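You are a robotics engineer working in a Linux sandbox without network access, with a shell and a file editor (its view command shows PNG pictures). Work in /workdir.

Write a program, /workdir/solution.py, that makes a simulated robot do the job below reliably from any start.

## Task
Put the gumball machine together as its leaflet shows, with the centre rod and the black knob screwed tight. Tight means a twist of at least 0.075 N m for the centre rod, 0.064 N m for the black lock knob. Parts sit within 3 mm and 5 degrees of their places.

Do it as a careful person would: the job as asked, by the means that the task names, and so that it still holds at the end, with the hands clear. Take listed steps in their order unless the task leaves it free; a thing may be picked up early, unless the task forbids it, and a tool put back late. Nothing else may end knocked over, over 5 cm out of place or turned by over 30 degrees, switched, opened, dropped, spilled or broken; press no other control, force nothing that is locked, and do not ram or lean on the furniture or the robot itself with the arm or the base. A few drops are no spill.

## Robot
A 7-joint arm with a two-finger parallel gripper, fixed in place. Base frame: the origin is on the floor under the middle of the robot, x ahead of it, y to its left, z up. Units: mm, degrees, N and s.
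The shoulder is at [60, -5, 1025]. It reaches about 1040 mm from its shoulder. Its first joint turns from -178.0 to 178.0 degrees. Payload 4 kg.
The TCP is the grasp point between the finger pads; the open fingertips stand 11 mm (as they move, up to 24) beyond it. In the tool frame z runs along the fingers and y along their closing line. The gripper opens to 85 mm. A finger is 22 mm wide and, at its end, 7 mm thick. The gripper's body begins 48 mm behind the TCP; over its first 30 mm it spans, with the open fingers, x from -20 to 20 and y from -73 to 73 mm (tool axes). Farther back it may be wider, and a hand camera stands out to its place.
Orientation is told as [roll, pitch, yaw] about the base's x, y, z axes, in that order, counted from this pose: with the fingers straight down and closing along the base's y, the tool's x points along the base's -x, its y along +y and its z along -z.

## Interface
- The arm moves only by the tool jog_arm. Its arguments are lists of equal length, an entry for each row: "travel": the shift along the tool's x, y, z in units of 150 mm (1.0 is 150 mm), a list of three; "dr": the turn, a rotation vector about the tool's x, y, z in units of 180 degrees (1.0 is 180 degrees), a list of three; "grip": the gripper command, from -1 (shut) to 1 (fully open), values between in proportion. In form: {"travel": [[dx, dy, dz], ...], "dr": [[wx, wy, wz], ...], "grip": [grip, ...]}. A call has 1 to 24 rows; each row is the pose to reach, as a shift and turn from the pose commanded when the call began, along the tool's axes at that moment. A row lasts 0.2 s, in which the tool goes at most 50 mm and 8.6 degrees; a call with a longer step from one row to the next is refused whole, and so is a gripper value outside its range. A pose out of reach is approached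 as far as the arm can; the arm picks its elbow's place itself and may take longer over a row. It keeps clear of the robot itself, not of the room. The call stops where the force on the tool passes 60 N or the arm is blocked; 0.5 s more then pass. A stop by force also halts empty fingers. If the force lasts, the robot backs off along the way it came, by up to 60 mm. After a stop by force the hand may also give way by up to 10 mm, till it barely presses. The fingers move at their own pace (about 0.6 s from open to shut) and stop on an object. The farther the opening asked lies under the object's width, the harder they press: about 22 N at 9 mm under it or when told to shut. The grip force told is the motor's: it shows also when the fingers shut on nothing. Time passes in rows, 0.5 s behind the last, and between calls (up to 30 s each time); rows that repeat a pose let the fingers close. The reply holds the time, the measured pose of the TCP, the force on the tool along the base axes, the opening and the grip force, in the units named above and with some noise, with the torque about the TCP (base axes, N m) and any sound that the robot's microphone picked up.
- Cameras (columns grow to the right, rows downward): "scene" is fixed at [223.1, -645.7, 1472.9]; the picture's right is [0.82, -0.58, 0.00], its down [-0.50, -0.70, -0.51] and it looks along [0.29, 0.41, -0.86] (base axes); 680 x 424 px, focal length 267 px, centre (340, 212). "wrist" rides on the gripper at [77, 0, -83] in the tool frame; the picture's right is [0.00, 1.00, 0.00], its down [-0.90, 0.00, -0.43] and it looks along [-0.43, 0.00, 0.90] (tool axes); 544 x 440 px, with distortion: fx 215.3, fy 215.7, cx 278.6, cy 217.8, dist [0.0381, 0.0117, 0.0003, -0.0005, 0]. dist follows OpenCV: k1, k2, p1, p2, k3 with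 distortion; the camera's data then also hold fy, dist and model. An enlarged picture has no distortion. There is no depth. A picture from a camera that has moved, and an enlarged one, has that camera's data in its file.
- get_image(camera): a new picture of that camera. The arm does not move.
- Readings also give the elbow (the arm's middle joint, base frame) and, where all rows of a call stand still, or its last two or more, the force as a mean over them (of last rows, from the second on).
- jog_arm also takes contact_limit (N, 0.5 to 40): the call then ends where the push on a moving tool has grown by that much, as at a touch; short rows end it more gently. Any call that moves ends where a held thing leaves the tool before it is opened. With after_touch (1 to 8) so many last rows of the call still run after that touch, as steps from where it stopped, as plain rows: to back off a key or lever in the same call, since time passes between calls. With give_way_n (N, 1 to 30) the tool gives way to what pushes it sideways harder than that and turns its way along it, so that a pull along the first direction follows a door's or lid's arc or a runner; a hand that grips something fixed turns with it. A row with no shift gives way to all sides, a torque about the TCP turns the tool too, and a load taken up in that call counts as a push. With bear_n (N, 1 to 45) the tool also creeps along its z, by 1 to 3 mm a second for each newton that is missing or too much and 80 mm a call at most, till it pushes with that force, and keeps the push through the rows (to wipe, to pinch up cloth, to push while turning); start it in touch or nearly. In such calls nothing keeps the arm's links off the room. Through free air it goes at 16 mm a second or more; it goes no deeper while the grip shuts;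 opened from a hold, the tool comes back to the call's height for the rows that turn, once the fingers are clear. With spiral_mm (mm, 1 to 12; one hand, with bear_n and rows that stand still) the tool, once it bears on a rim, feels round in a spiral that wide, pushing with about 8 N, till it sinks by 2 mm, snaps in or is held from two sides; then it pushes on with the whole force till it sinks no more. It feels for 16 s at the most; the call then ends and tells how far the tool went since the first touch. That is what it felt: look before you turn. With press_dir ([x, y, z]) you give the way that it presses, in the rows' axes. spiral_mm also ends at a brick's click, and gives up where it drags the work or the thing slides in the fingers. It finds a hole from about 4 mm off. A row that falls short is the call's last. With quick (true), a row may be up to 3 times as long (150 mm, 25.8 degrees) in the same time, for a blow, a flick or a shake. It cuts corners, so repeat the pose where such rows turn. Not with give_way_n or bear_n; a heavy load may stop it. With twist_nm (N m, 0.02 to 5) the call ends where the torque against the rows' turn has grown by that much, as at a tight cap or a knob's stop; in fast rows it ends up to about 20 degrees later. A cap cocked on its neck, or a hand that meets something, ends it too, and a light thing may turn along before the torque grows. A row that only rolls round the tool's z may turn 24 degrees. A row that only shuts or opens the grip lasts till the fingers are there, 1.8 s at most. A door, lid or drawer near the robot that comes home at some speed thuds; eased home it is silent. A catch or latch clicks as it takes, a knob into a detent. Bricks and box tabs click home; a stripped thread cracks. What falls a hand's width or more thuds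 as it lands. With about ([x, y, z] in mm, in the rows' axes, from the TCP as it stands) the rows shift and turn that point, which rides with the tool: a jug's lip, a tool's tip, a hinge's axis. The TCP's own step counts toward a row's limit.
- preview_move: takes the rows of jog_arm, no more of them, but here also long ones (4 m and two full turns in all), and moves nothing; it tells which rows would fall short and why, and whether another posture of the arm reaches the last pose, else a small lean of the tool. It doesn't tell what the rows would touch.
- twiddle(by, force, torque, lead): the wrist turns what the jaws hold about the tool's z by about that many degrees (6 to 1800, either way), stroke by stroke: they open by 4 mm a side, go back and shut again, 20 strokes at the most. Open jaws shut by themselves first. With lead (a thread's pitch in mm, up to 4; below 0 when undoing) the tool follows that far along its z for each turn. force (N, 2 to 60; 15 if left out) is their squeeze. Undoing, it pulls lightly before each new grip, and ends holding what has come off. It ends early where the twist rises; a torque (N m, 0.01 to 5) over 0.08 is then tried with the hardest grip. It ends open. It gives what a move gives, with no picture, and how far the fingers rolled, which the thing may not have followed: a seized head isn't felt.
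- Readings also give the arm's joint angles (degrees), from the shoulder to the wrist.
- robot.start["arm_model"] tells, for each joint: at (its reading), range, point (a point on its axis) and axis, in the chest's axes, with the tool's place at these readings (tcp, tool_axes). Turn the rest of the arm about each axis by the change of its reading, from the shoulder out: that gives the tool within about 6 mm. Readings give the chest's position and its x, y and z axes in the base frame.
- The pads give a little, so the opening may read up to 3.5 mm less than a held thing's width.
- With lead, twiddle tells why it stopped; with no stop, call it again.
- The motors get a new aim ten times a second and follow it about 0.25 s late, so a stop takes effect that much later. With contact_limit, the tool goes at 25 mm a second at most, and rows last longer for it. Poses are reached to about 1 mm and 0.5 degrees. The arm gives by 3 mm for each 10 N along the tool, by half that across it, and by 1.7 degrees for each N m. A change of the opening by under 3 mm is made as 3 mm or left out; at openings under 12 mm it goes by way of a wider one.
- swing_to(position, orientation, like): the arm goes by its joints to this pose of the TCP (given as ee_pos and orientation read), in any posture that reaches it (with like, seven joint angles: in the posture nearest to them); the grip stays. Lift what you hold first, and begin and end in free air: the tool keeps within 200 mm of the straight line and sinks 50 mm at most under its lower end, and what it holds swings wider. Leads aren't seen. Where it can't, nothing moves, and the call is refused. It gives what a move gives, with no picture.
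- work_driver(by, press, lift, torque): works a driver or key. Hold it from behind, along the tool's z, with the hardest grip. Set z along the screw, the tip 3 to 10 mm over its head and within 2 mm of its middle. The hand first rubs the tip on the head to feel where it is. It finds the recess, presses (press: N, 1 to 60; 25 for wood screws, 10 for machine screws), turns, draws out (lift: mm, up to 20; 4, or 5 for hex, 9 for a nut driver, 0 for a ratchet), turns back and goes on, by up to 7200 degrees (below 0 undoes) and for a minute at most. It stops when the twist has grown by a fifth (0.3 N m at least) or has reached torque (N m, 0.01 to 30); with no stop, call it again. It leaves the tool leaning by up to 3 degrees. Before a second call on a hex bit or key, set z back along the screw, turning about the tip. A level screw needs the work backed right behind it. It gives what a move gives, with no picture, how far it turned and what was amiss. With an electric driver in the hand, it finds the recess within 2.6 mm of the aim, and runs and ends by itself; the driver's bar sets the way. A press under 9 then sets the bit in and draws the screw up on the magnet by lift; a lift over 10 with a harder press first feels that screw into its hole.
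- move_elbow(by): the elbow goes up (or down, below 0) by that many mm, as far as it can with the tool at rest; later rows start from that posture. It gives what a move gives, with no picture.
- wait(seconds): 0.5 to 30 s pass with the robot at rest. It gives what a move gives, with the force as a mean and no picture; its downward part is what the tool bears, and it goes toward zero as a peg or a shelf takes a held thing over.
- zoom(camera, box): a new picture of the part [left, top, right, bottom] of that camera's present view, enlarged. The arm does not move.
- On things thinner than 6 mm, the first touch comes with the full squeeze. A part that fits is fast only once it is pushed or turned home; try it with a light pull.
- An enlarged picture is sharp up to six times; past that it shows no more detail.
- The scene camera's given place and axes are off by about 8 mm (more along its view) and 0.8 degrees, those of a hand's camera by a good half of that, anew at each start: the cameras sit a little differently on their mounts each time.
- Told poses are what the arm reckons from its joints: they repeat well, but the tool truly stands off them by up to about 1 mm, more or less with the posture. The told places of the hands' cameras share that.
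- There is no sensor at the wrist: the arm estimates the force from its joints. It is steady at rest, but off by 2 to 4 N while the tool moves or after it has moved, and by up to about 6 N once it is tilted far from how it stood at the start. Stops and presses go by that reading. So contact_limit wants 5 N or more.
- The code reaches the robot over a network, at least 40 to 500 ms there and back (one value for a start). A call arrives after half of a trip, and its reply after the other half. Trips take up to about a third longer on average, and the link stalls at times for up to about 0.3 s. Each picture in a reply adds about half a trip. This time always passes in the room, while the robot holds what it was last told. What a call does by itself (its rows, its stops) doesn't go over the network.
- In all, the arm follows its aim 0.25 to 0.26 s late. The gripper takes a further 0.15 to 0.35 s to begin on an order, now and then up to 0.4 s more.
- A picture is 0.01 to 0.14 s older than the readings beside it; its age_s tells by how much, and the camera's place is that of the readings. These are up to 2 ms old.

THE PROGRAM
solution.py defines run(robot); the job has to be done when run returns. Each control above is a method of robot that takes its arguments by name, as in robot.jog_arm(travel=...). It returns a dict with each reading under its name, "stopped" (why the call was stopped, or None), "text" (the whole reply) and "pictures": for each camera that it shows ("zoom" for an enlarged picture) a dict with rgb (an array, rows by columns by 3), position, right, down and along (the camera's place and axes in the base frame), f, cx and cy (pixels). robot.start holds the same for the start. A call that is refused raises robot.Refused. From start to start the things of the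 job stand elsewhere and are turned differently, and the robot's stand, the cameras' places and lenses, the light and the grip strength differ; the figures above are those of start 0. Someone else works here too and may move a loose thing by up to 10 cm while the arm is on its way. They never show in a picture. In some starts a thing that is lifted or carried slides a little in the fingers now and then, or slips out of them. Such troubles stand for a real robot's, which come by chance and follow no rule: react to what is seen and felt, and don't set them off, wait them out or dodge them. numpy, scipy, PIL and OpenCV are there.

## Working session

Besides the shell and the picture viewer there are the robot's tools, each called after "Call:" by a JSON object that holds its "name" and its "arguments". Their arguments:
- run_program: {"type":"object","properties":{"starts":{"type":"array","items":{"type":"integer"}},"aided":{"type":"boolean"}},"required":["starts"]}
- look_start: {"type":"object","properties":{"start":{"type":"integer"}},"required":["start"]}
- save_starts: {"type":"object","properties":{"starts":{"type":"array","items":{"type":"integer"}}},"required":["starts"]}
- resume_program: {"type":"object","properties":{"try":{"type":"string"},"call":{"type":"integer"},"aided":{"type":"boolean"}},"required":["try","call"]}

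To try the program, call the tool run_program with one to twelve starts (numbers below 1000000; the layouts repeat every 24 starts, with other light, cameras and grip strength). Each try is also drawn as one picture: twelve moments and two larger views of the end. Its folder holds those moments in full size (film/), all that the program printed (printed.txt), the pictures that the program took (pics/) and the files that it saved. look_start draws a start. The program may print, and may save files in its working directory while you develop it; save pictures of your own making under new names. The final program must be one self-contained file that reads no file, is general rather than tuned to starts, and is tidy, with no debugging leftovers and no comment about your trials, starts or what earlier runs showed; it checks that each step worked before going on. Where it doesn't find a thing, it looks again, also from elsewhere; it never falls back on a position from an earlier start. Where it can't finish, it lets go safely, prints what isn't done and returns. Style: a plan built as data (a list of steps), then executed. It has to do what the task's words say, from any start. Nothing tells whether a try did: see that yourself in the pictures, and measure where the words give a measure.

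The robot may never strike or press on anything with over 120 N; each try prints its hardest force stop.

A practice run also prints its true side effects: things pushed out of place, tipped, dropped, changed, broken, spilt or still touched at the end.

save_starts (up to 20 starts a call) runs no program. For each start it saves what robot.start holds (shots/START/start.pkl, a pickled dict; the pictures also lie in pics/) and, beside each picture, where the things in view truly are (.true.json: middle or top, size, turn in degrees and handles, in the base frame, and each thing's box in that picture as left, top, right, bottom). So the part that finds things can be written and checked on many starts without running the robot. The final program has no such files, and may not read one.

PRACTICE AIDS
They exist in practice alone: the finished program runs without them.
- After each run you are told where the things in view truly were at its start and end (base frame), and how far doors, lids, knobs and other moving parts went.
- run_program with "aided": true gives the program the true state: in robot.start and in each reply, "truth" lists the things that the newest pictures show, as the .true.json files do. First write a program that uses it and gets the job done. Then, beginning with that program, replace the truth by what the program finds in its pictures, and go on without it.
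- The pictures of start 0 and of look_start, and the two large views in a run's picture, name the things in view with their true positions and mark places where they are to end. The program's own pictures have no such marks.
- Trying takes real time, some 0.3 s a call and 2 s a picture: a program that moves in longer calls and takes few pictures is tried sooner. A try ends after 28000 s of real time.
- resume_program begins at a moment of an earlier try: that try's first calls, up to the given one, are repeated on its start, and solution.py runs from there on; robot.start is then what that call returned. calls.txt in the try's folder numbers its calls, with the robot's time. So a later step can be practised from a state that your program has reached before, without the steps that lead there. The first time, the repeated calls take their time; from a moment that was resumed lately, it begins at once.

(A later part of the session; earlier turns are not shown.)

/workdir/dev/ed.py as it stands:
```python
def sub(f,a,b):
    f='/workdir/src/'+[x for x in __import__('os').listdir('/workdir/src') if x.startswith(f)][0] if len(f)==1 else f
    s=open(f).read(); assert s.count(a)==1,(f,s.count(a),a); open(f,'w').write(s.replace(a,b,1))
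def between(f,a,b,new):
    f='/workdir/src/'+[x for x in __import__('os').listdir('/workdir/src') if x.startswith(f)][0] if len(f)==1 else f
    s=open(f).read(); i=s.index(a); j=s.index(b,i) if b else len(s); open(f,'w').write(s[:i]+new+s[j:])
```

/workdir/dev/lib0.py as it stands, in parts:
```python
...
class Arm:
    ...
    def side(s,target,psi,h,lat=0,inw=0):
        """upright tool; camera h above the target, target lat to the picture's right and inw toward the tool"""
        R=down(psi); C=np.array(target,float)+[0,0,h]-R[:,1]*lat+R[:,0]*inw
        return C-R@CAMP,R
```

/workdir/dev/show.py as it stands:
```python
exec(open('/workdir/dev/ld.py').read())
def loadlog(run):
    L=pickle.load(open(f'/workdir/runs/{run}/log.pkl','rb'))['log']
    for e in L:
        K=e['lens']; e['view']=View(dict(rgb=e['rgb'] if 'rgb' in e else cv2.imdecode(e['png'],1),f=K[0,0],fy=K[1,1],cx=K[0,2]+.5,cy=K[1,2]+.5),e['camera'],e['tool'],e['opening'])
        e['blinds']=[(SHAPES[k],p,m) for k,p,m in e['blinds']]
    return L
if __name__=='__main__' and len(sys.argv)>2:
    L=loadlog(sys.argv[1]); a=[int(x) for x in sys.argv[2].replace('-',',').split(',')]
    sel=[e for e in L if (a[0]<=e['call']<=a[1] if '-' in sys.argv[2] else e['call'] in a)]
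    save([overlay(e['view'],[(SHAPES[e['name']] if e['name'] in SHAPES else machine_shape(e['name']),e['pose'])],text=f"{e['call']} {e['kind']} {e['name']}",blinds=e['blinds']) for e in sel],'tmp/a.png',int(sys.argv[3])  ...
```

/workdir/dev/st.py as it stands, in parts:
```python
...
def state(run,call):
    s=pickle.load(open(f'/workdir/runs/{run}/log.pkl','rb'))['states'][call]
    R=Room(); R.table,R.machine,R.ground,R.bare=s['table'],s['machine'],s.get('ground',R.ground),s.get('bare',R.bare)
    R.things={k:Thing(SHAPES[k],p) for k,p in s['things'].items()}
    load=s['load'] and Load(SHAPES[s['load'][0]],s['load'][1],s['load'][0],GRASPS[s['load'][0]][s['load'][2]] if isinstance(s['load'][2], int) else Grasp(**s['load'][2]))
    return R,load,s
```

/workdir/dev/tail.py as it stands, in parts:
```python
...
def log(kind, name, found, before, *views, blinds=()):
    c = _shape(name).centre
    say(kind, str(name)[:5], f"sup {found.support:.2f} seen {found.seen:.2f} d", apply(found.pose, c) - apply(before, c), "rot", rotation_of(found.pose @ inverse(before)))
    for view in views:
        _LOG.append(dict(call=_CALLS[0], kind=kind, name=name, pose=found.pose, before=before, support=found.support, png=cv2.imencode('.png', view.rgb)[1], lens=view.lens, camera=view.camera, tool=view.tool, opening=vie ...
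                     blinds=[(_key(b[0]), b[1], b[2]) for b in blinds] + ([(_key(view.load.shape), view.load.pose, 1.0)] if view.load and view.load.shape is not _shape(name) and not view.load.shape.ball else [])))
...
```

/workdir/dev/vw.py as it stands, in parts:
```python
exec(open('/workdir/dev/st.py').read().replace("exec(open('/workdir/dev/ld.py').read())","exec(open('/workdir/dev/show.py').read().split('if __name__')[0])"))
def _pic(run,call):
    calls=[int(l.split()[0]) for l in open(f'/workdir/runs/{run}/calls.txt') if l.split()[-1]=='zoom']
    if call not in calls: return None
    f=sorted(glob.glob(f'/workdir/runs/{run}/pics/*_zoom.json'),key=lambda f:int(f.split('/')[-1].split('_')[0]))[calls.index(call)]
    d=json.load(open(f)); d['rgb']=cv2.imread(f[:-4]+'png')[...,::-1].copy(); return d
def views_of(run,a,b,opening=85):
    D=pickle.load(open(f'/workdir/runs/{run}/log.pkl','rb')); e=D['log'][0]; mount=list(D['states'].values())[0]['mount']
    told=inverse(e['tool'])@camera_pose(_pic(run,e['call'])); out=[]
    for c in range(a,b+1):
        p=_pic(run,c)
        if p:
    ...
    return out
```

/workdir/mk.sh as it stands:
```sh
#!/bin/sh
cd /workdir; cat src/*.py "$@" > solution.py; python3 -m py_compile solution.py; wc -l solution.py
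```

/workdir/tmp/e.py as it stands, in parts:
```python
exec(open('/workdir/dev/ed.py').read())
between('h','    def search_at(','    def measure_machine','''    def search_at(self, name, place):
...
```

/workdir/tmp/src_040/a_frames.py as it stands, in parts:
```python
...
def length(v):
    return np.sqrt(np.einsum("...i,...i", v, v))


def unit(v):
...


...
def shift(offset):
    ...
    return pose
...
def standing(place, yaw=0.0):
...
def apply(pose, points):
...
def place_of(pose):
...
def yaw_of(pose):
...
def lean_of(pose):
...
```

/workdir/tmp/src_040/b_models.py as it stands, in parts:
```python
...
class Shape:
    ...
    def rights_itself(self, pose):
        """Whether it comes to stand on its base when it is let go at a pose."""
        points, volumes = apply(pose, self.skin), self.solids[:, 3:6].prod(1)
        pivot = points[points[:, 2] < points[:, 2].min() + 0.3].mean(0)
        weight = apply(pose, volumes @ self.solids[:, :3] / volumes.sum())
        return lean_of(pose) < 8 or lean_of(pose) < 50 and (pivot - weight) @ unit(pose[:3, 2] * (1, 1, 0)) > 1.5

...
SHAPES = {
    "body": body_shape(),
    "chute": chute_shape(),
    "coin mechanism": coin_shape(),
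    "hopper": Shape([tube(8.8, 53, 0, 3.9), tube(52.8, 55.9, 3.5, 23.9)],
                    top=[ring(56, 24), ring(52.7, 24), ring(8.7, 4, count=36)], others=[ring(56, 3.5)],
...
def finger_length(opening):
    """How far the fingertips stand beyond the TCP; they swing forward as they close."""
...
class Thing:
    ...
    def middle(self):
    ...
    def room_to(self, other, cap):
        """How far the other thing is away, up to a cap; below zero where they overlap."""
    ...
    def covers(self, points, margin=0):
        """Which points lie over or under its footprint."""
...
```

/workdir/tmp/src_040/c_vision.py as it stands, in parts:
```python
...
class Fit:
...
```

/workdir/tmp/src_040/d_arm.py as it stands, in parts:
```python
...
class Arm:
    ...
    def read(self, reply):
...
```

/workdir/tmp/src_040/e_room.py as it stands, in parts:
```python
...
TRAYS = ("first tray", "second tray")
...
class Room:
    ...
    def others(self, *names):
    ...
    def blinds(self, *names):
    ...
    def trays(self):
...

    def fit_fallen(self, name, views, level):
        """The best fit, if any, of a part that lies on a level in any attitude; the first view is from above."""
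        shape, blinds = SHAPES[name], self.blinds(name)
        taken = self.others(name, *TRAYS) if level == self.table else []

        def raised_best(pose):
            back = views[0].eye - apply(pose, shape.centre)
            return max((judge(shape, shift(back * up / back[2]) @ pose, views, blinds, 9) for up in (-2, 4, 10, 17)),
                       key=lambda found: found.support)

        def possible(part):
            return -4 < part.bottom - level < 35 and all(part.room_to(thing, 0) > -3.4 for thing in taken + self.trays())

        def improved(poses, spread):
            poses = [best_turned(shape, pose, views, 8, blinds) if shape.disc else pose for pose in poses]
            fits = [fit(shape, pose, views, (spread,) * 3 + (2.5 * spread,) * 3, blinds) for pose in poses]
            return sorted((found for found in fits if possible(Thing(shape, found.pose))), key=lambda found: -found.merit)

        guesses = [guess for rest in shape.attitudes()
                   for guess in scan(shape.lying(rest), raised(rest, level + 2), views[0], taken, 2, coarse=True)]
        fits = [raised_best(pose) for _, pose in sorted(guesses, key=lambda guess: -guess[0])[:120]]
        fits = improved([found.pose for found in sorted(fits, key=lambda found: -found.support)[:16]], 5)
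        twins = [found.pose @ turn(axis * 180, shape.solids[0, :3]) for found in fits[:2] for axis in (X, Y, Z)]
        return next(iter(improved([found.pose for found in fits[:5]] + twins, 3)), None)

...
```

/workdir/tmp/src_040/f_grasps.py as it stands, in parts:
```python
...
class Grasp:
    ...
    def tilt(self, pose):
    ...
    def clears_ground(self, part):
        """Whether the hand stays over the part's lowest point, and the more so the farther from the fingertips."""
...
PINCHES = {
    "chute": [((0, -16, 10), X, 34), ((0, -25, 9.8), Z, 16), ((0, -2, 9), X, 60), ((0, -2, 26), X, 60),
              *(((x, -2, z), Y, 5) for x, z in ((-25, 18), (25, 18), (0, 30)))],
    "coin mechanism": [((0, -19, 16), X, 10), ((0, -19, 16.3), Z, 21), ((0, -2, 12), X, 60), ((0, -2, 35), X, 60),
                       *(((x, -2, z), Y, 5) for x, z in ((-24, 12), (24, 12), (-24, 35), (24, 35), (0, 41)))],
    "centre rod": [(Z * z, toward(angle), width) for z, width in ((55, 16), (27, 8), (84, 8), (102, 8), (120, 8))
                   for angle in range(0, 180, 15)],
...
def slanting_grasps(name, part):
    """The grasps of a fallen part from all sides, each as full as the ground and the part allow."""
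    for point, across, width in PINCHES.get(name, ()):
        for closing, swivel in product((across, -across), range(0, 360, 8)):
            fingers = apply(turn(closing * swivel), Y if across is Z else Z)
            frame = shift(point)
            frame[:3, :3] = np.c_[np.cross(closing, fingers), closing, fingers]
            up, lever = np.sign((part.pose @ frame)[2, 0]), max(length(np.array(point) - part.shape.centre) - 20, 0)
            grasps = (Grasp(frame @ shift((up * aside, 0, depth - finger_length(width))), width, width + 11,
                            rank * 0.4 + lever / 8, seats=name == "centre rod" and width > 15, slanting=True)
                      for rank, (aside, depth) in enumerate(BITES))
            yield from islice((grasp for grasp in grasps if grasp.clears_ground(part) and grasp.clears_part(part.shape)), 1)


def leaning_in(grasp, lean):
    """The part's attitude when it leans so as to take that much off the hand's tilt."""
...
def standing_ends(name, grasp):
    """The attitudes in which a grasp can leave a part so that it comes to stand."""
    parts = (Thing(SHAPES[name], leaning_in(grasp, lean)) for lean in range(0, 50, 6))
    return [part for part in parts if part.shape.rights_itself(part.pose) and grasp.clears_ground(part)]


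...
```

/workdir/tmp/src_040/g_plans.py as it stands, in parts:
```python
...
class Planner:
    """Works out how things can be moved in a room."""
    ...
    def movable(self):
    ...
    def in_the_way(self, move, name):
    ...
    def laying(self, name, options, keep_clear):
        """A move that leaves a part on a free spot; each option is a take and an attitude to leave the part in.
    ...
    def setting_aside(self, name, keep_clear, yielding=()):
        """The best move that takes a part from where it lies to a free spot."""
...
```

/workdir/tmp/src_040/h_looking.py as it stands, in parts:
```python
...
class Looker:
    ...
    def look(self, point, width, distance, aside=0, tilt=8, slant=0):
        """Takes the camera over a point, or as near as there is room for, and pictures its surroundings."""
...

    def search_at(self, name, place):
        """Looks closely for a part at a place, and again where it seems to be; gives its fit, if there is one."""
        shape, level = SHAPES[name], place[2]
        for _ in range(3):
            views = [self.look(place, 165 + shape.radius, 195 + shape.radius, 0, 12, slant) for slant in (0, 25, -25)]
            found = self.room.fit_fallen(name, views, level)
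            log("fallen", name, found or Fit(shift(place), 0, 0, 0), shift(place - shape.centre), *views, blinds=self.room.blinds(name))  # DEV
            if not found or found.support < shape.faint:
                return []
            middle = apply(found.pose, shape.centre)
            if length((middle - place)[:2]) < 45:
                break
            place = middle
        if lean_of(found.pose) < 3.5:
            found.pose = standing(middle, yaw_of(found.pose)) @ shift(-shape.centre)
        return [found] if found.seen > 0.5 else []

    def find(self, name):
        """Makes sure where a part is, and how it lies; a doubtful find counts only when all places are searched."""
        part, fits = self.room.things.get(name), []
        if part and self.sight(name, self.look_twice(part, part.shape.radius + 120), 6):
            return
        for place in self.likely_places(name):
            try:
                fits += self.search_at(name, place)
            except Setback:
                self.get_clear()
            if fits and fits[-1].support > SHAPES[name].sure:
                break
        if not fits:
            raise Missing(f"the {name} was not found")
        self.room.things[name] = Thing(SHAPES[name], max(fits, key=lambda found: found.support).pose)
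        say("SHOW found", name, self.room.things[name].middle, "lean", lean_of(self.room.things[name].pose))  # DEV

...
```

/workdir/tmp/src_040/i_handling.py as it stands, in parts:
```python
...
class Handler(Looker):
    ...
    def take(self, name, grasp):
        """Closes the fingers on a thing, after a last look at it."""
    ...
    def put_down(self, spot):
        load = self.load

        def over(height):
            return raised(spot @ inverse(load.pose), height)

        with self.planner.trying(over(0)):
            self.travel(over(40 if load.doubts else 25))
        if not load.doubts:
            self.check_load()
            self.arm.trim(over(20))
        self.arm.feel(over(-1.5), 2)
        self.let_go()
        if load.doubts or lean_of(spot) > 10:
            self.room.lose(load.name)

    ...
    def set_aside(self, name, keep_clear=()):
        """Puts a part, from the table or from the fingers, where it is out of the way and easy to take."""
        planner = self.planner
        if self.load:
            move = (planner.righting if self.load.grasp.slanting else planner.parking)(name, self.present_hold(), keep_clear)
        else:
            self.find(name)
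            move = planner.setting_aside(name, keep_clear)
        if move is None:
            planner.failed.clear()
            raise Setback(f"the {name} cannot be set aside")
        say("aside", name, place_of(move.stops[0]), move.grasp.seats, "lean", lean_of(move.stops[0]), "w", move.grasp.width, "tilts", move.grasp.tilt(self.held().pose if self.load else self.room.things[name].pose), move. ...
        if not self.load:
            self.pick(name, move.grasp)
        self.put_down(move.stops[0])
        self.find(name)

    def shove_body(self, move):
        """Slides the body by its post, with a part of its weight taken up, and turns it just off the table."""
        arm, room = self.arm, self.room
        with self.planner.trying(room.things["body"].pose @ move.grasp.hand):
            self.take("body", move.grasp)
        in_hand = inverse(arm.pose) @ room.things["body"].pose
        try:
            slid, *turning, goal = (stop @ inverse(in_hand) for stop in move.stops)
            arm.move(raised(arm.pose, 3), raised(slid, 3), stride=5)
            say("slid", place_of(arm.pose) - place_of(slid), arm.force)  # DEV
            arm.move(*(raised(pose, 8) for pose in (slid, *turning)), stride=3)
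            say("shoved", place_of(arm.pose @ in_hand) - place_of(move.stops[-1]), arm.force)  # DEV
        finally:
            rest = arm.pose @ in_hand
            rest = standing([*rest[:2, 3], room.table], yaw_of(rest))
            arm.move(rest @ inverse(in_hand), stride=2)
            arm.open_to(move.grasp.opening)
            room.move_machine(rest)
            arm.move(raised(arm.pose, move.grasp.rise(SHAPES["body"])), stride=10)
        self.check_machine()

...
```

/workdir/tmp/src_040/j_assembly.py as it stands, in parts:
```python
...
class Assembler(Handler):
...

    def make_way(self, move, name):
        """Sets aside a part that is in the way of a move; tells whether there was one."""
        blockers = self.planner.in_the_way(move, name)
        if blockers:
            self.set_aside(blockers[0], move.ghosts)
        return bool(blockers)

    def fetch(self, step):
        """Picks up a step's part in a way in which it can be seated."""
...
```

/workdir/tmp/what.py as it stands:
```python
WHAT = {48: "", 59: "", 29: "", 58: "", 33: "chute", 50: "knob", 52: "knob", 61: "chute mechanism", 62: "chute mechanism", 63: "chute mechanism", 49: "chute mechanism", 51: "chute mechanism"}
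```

View /workdir/tmp/a.png

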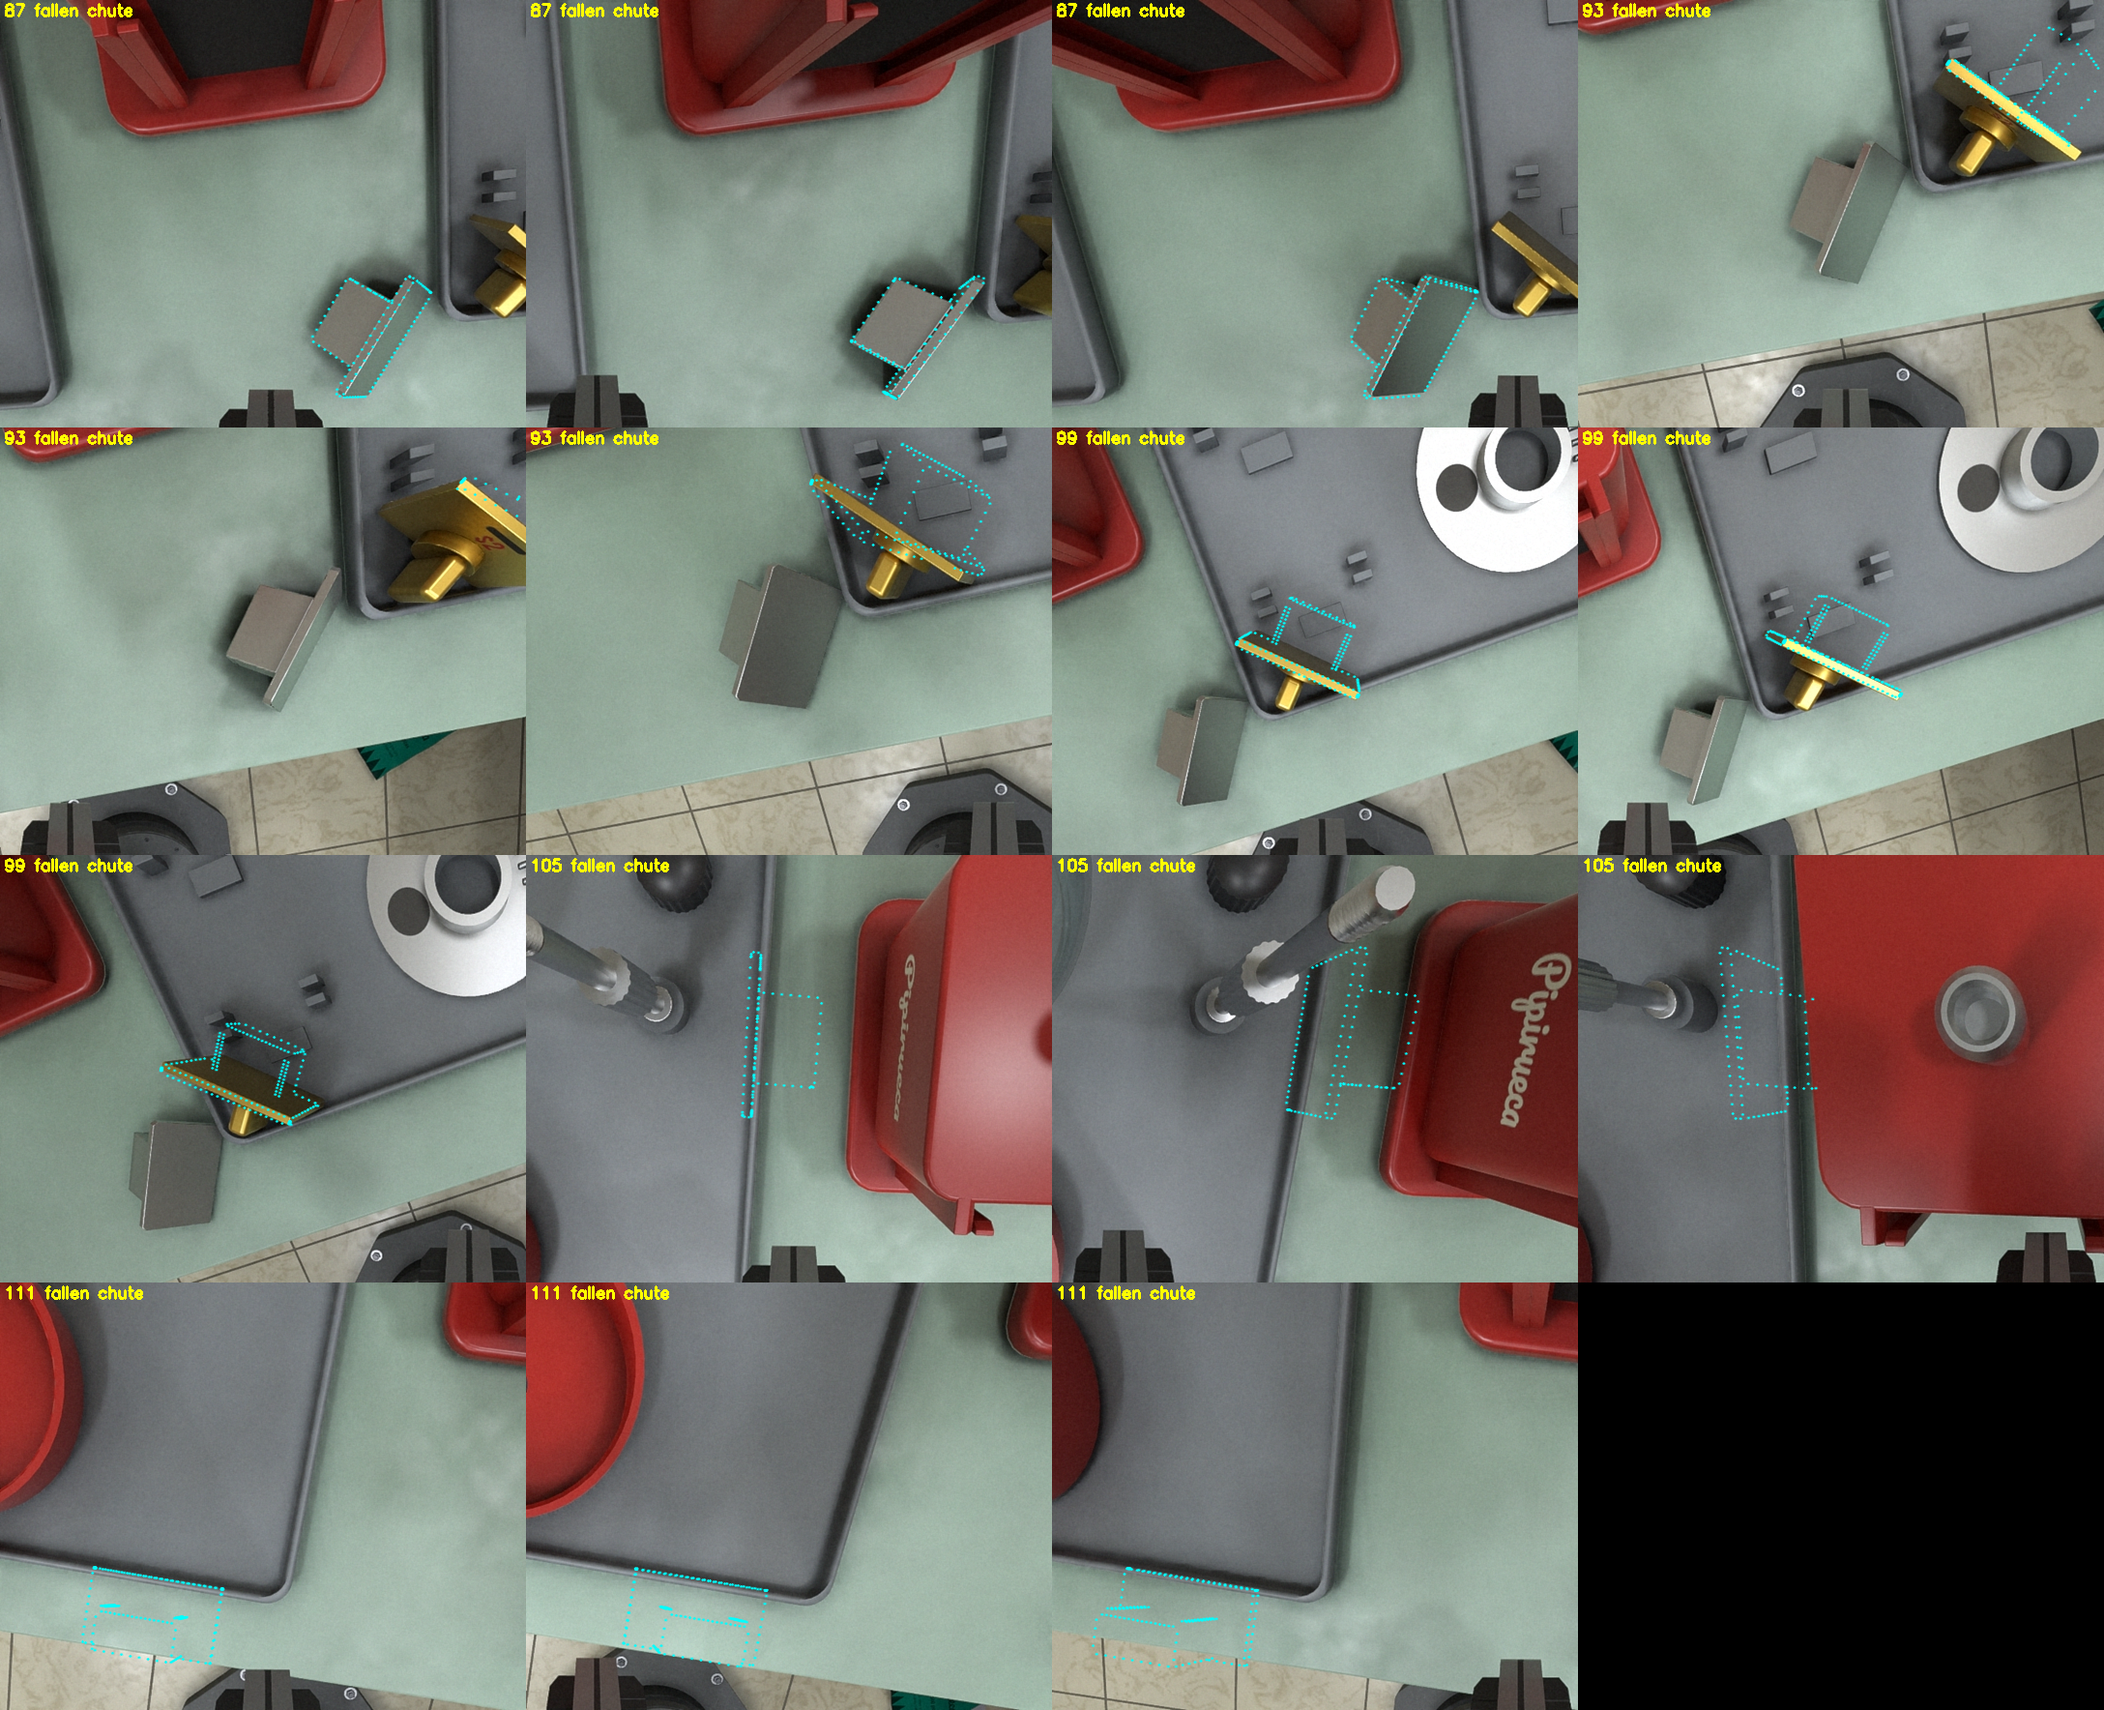

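```bash
cd /workdir && cat dev/ed.py && python3 - <<'E'
exec(open('/workdir/dev/ed.py').read())
sub('f','''    "chute": [((0, -16, 10), X, 34), ((0, -25, 9.8), Z, 16), ((0, -2, 9), X, 60), ((0, -2, 26), X, 60),
''','''    "chute": [((0, -16, 10), X, 34), ((0, -25, 9.8), Z, 16), ((0, -2, 9), X, 60), ((0, -2, 26), X, 60),
              *(((x, -2, 17.5), Z, 35) for x in (-22, 0, 22)),
''')
sub('f','''((0, -2, 12), X, 60), ((0, -2, 35), X, 60),
''','''((0, -2, 12), X, 60), ((0, -2, 35), X, 60),
                       *(((x, -2, 23.5), Z, 47) for x in (-20, 0, 20)),
''')
sub('f','''            up, lever = np.sign((part.pose @ frame)[2, 0]), max(length(np.array(point) - part.shape.centre) - 20, 0)
            grasps = (Grasp(frame @ shift((up * aside, 0, depth - finger_length(width))), width, width + 11,
                            rank * 0.4 + lever / 8, seats=name == "centre rod" and width > 15, slanting=True)
''','''            up, lever = np.sign((part.pose @ frame)[2, 0]), max(length(np.array(point) - part.shape.centre) - 20, 0)
            drawback = lever / 8 + (180 - lean_of(part.pose @ frame)) / 60
            grasps = (Grasp(frame @ shift((up * aside, 0, depth - finger_length(width))), width, width + 11,
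                            drawback + rank * 0.4, seats=name == "centre rod" and width > 15, slanting=True)
''')
sub('f','''    """The attitudes in which a grasp can leave a part so that it comes to stand."""
    parts = (Thing(SHAPES[name], leaning_in(grasp, lean)) for lean in range(0, 50, 6))
''','''    """The attitudes in which a grasp can leave a part so that it comes to stand, with no finger under it."""
    parts = (Thing(SHAPES[name], leaning_in(grasp, lean)) for lean in range(0, 31, 6) if abs(grasp.hand[2, 1]) < 0.5)
''')
sub('b','''        return lean_of(pose) < 8 or lean_of(pose) < 50 and (pivot - weight) @ unit(pose[:3, 2] * (1, 1, 0)) > 1.5''',
'''        return lean_of(pose) < 8 or (pivot - weight) @ unit(pose[:3, 2] * (1, 1, 0)) > 1.5''')
sub('e','''    def fit_fallen(self, name, views, level):
        """The best fit, if any, of a part that lies on a level in any attitude; the first view is from above."""
''','''    def fit_fallen(self, name, views, level, hints=()):
        """The best fit, if any, of a part that lies on a level in any attitude; the first view is from above."""
''')
sub('e','''            return -4 < part.bottom - level < 35 and all(part.room_to(thing, 0) > -3.4 for thing in taken + self.trays())
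''','''            gap = min((part.room_to(thing, 4) for thing in taken + self.trays()), default=4)
            propped = level > self.table or gap < 3
            return (gap > -3.4 and -4 < part.bottom - level < (35 if propped else 8)
                    and not any(leaflet.covers(part.middle[None], 10)[0] for leaflet in leaflets))
''')
sub('e','''        taken = self.others(name, *TRAYS) if level == self.table else []
''','''        taken = self.others(name, *TRAYS) if level == self.table else []
        leaflets = [thing for thing in taken if thing.shape is SHAPES["leaflet"]]
''')
sub('e','''        fits = improved([found.pose for found in sorted(fits, key=lambda found: -found.support)[:16]], 5)
''','''        fits = improved([*hints, *(found.pose for found in sorted(fits, key=lambda found: -found.support)[:16])], 5)
''')
sub('h','''        shape, level = SHAPES[name], place[2]
        for _ in range(3):
''','''        shape, level, found = SHAPES[name], place[2], None
        for _ in range(3):
''')
sub('h','''self.room.fit_fallen(name, views, level)''','''self.room.fit_fallen(name, views, level, [found.pose] if found else [])''')
sub('i','''        if load.doubts or lean_of(spot) > 10:
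''','''        if load.doubts or 10 < lean_of(spot) < 60:
''')
sub('i','''            move = planner.setting_aside(name, keep_clear)
        if move is None:
''','''            move = planner.setting_aside(name, keep_clear)
            if move is None and not keep_clear:
                move = planner.setting_aside(name, (), planner.movable())
                if move and self.make_way(move, name):
                    return
        if move is None:
''')
mw='''    def make_way(self, move, name):
        """Sets aside a part that is in the way of a move; tells whether there was one."""
        blockers = self.planner.in_the_way(move, name)
        if blockers:
            self.set_aside(blockers[0], move.ghosts)
        return bool(blockers)

'''
sub('j',mw,'')
sub('i','    def shove_body(self, move):',mw+'    def shove_body(self, move):')
E
./mk.sh dev/tail.py; python3 tmp/t.py 040_start51:182:mechanism 040_start49:140:chute 040_start61:164:mechanism 031_start0:185:mechanism 031_start19:314:mechanism 031_start16:220:mechanism
```

```text
def sub(f,a,b):
    f='/workdir/src/'+[x for x in __import__('os').listdir('/workdir/src') if x.startswith(f)][0] if len(f)==1 else f
    s=open(f).read(); assert s.count(a)==1,(f,s.count(a),a); open(f,'w').write(s.replace(a,b,1))
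def between(f,a,b,new):
    f='/workdir/src/'+[x for x in __import__('os').listdir('/workdir/src') if x.startswith(f)][0] if len(f)==1 else f
    s=open(f).read(); i=s.index(a); j=s.index(b,i) if b else len(s); open(f,'w').write(s[:i]+new+s[j:])
2319 solution.py
040_start51:182:mechanism PARK cost 1.4 w 47 draw 0.3 tilts 16 0 lean 90 nod 21 41 roll -14 -12 at [ 291. -442.  767.] 4s
040_start51:182:mechanism PARK cost 4.8 w 60 draw 2.4 tilts 46 52 lean 0 nod 56 51 roll 40 82 at [ 302. -438.  740.] 1s
040_start49:140:chute PARK cost 0.2 w 34 draw 0.1 tilts 7 6 lean 90 nod 42 47 roll 17 -32 at [ 178. -464.  740.] 3s
040_start49:140:chute PARK cost 1.8 w 34 draw 0.9 tilts 30 42 lean 18 nod 82 42 roll -25 -80 at [ 167. -486.  740.] 0s
040_start61:164:mechanism PARK cost 28.4 w 60 draw 0.6 tilts 37 60 lean 24 nod -22 60 roll -142 -94 at [ 193. -428.  746.] 1s
031_start0:185:mechanism PARK cost 2.9 w 21 draw 0.1 tilts 5 0 lean 90 nod 46 53 roll -127 29 at [ 504. -396.  748.] 4s
031_start0:185:mechanism PARK cost 6.3 w 10 draw 2.0 tilts 47 44 lean 0 nod 47 42 roll 92 -73 at [ 507. -387.  744.] 1s
031_start19:314:mechanism PARK cost 1.2 w 60 draw 0.6 tilts 35 18 lean 90 nod 34 57 roll 75 49 at [ 394. -360.  768.] 5s
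031_start19:314:mechanism PARK cost 3.1 w 60 draw 0.8 tilts 46 44 lean 0 nod 48 46 roll -90 89 at [ 357. -366.  740.] 1s
031_start16:220:mechanism PARK cost 10.8 w 10 draw 1.2 tilts 26 26 lean 90 nod -5 22 roll -7 -56 at [ 242. -429.  740.] 2s
031_start16:220:mechanism PARK cost 3.8 w 10 draw 2.0 tilts 46 44 lean 0 nod 101 46 roll -28 88 at [ 248. -453.  740.] 0s
```

```bash
cd /workdir && python3 - <<'E'
exec(open('/workdir/dev/ed.py').read())
between('g','''        """A move that stands a fallen part up or, failing that''','    def setting_aside','''        """A move that stands a fallen part up or, where that is awkward and for the rod, lays it on its side."""
        upright = [(take, part) for take in takes if name != "centre rod" for part in standing_ends(name, take.grasp)]
        lying = [(take, Thing(SHAPES[name], leaning_in(take.grasp, 90))) for take in takes]
        choices = ([(take, part) for take, part in upright if take.cost < 9],
                   [(take, part) for take, part in lying if take.grasp.clears_ground(part)], upright)
        return next(filter(None, (self.laying(name, options, keep_clear) for options in choices)), None)

''')
E
./mk.sh dev/tail.py; python3 tmp/t.py 040_start61:164:mechanism
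cat > tmp/u.py <<'E'
exec(open('/workdir/dev/vw.py').read())
run='040_start63'
D=pickle.load(open(f'/workdir/runs/{run}/log.pkl','rb')); calls=sorted(D['states']); print(calls)
R=state(run,63)[0]; name='chute'
hint=[e for e in D['log'] if e['call']==87][0]['pose']
views=views_of(run,88,93); print(len(views))
f=R.fit_fallen(name,views,R.table,[hint]); print(f.support,f.seen,lean_of(f.pose),apply(f.pose,SHAPES[name].centre))
f2=R.fit_fallen(name,views_of(run,242,247),R.table); print(f2 and (f2.support,apply(f2.pose,SHAPES[name].centre)))
f2=R.fit_fallen(name,views_of(run,254,259),R.table); print(f2 and (f2.support,apply(f2.pose,SHAPES[name].centre)))
pose=f.pose; R.things[name]=Thing(SHAPES[name],pose); P=Planner(R)
d=lambda m: f"cost {m.cost:.1f} w {m.grasp.width} draw {m.grasp.drawback:.1f} tilts {m.grasp.tilt(pose):.0f} {m.grasp.tilt(m.stops[0]):.0f} lean {lean_of(m.stops[0]):.0f} up {m.stops[0][2,:3].round(2)} at {place_of(m.stops[0]).round()}"
for k in range(3):
    m=P.setting_aside(name,()); print(m and d(m))
    if not m or lean_of(m.stops[0])<60: break
    pose=R.things[name].pose=m.stops[0]
E
python3 tmp/u.py
```

```text
2320 solution.py
040_start61:164:mechanism PARK cost 0.6 w 60 draw 0.4 tilts 21 10 lean 90 nod 27 47 roll 33 -49 at [ 164. -463.  768.] 5s
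040_start61:164:mechanism PARK cost 2.5 w 60 draw 0.8 tilts 46 44 lean 0 nod 46 100 roll -87 -23 at [ 174. -458.  740.] 1s
[45, 60, 62, 63, 271, 279, 287, 295, 303, 311, 319, 337, 345, 353, 361]
3
0.44027473213260665 1.0 143.84187252552186 [ 324.66 -392.04  749.73]
(np.float64(0.40922317040614414), array([ 600.41, -618.35,  765.  ]))
(np.float64(0.4636662803002752), array([ 606.15, -617.44,  774.42]))
cost 7.0 w 60 draw 0.2 tilts 12 42 lean 90 up [0. 1. 0.] at [ 501. -308.  772.]
cost 4.4 w 60 draw 0.4 tilts 22 56 lean 12 up [0.   0.21 0.98] at [ 546. -306.  749.]
```

```bash
cd /workdir && rm -f tmp/a.png; python3 dev/show.py 040_start63 247-259 3
```

```text
(no output)
```

View /workdir/tmp/a.png

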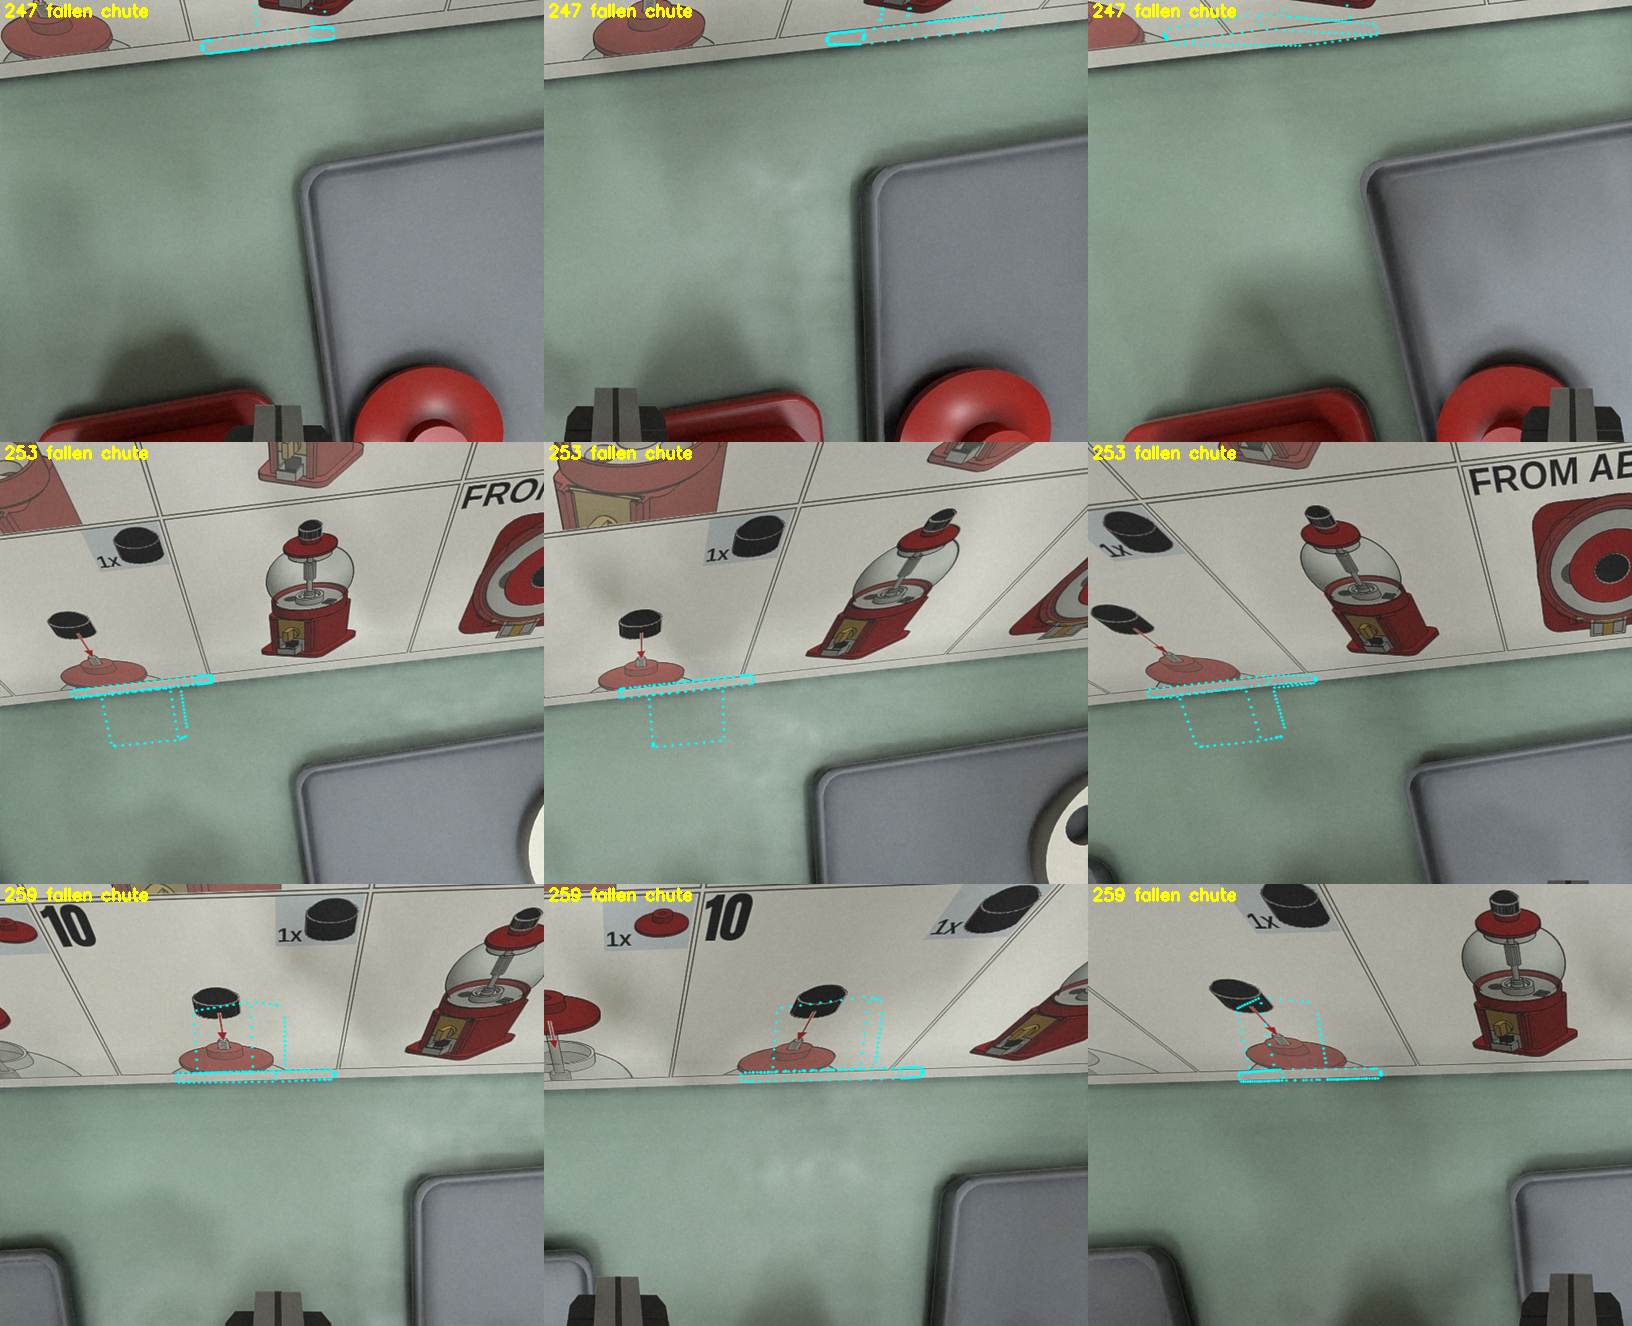

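```bash
cd /workdir && python3 - <<'E'
exec(open('/workdir/dev/ed.py').read())
sub('e','''                    and not any(leaflet.covers(part.middle[None], 10)[0] for leaflet in leaflets))''','''                    and all(part.room_to(leaflet, 12) > 11 for leaflet in leaflets))''')
between('h','    def search_at(self','    def find(self','''    def search_at(self, name, place):
        """Looks closely for a part at a place, and again where it seems to be; gives its fit, if there is one."""
        shape, level, earlier = SHAPES[name], place[2], []
        for _ in range(3):
            views = [self.look(place, 165 + shape.radius, 195 + shape.radius, 0, 12, slant) for slant in (0, 25, -25)]
            found = self.room.fit_fallen(name, views, level, [each.pose for each in earlier])
            log("fallen", name, found or Fit(shift(place), 0, 0, 0), shift(place - shape.centre), *views, blinds=self.room.blinds(name))  # DEV
            if not found or found.support < shape.faint:
                return []
            middle = apply(found.pose, shape.centre)
            step = length((middle - place)[:2])
            if earlier and step < 8:
                found.support = max(found.support, earlier[0].support)
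            if step < 45:
                break
            place, earlier = middle, [found]
        if lean_of(found.pose) < 3.5:
            found.pose = standing(middle, yaw_of(found.pose)) @ shift(-shape.centre)
        return [found] if found.seen > 0.5 else []

''')
E
echo 'WHAT = {49: "chute mechanism", 51: "mechanism", 63: "chute mechanism", 61: "mechanism knob", 50: "knob hopper", 62: "mechanism wheel", 33: "mechanism plate", 52: "chute lid", 53: "mechanism rod", 56: "chute knob", 64: "mechanism lid", 57: "chute plate"}' > tmp/what.py; ./mk.sh dev/tail.py tmp/what.py dev/drops.py
```

```text
2345 solution.py
```

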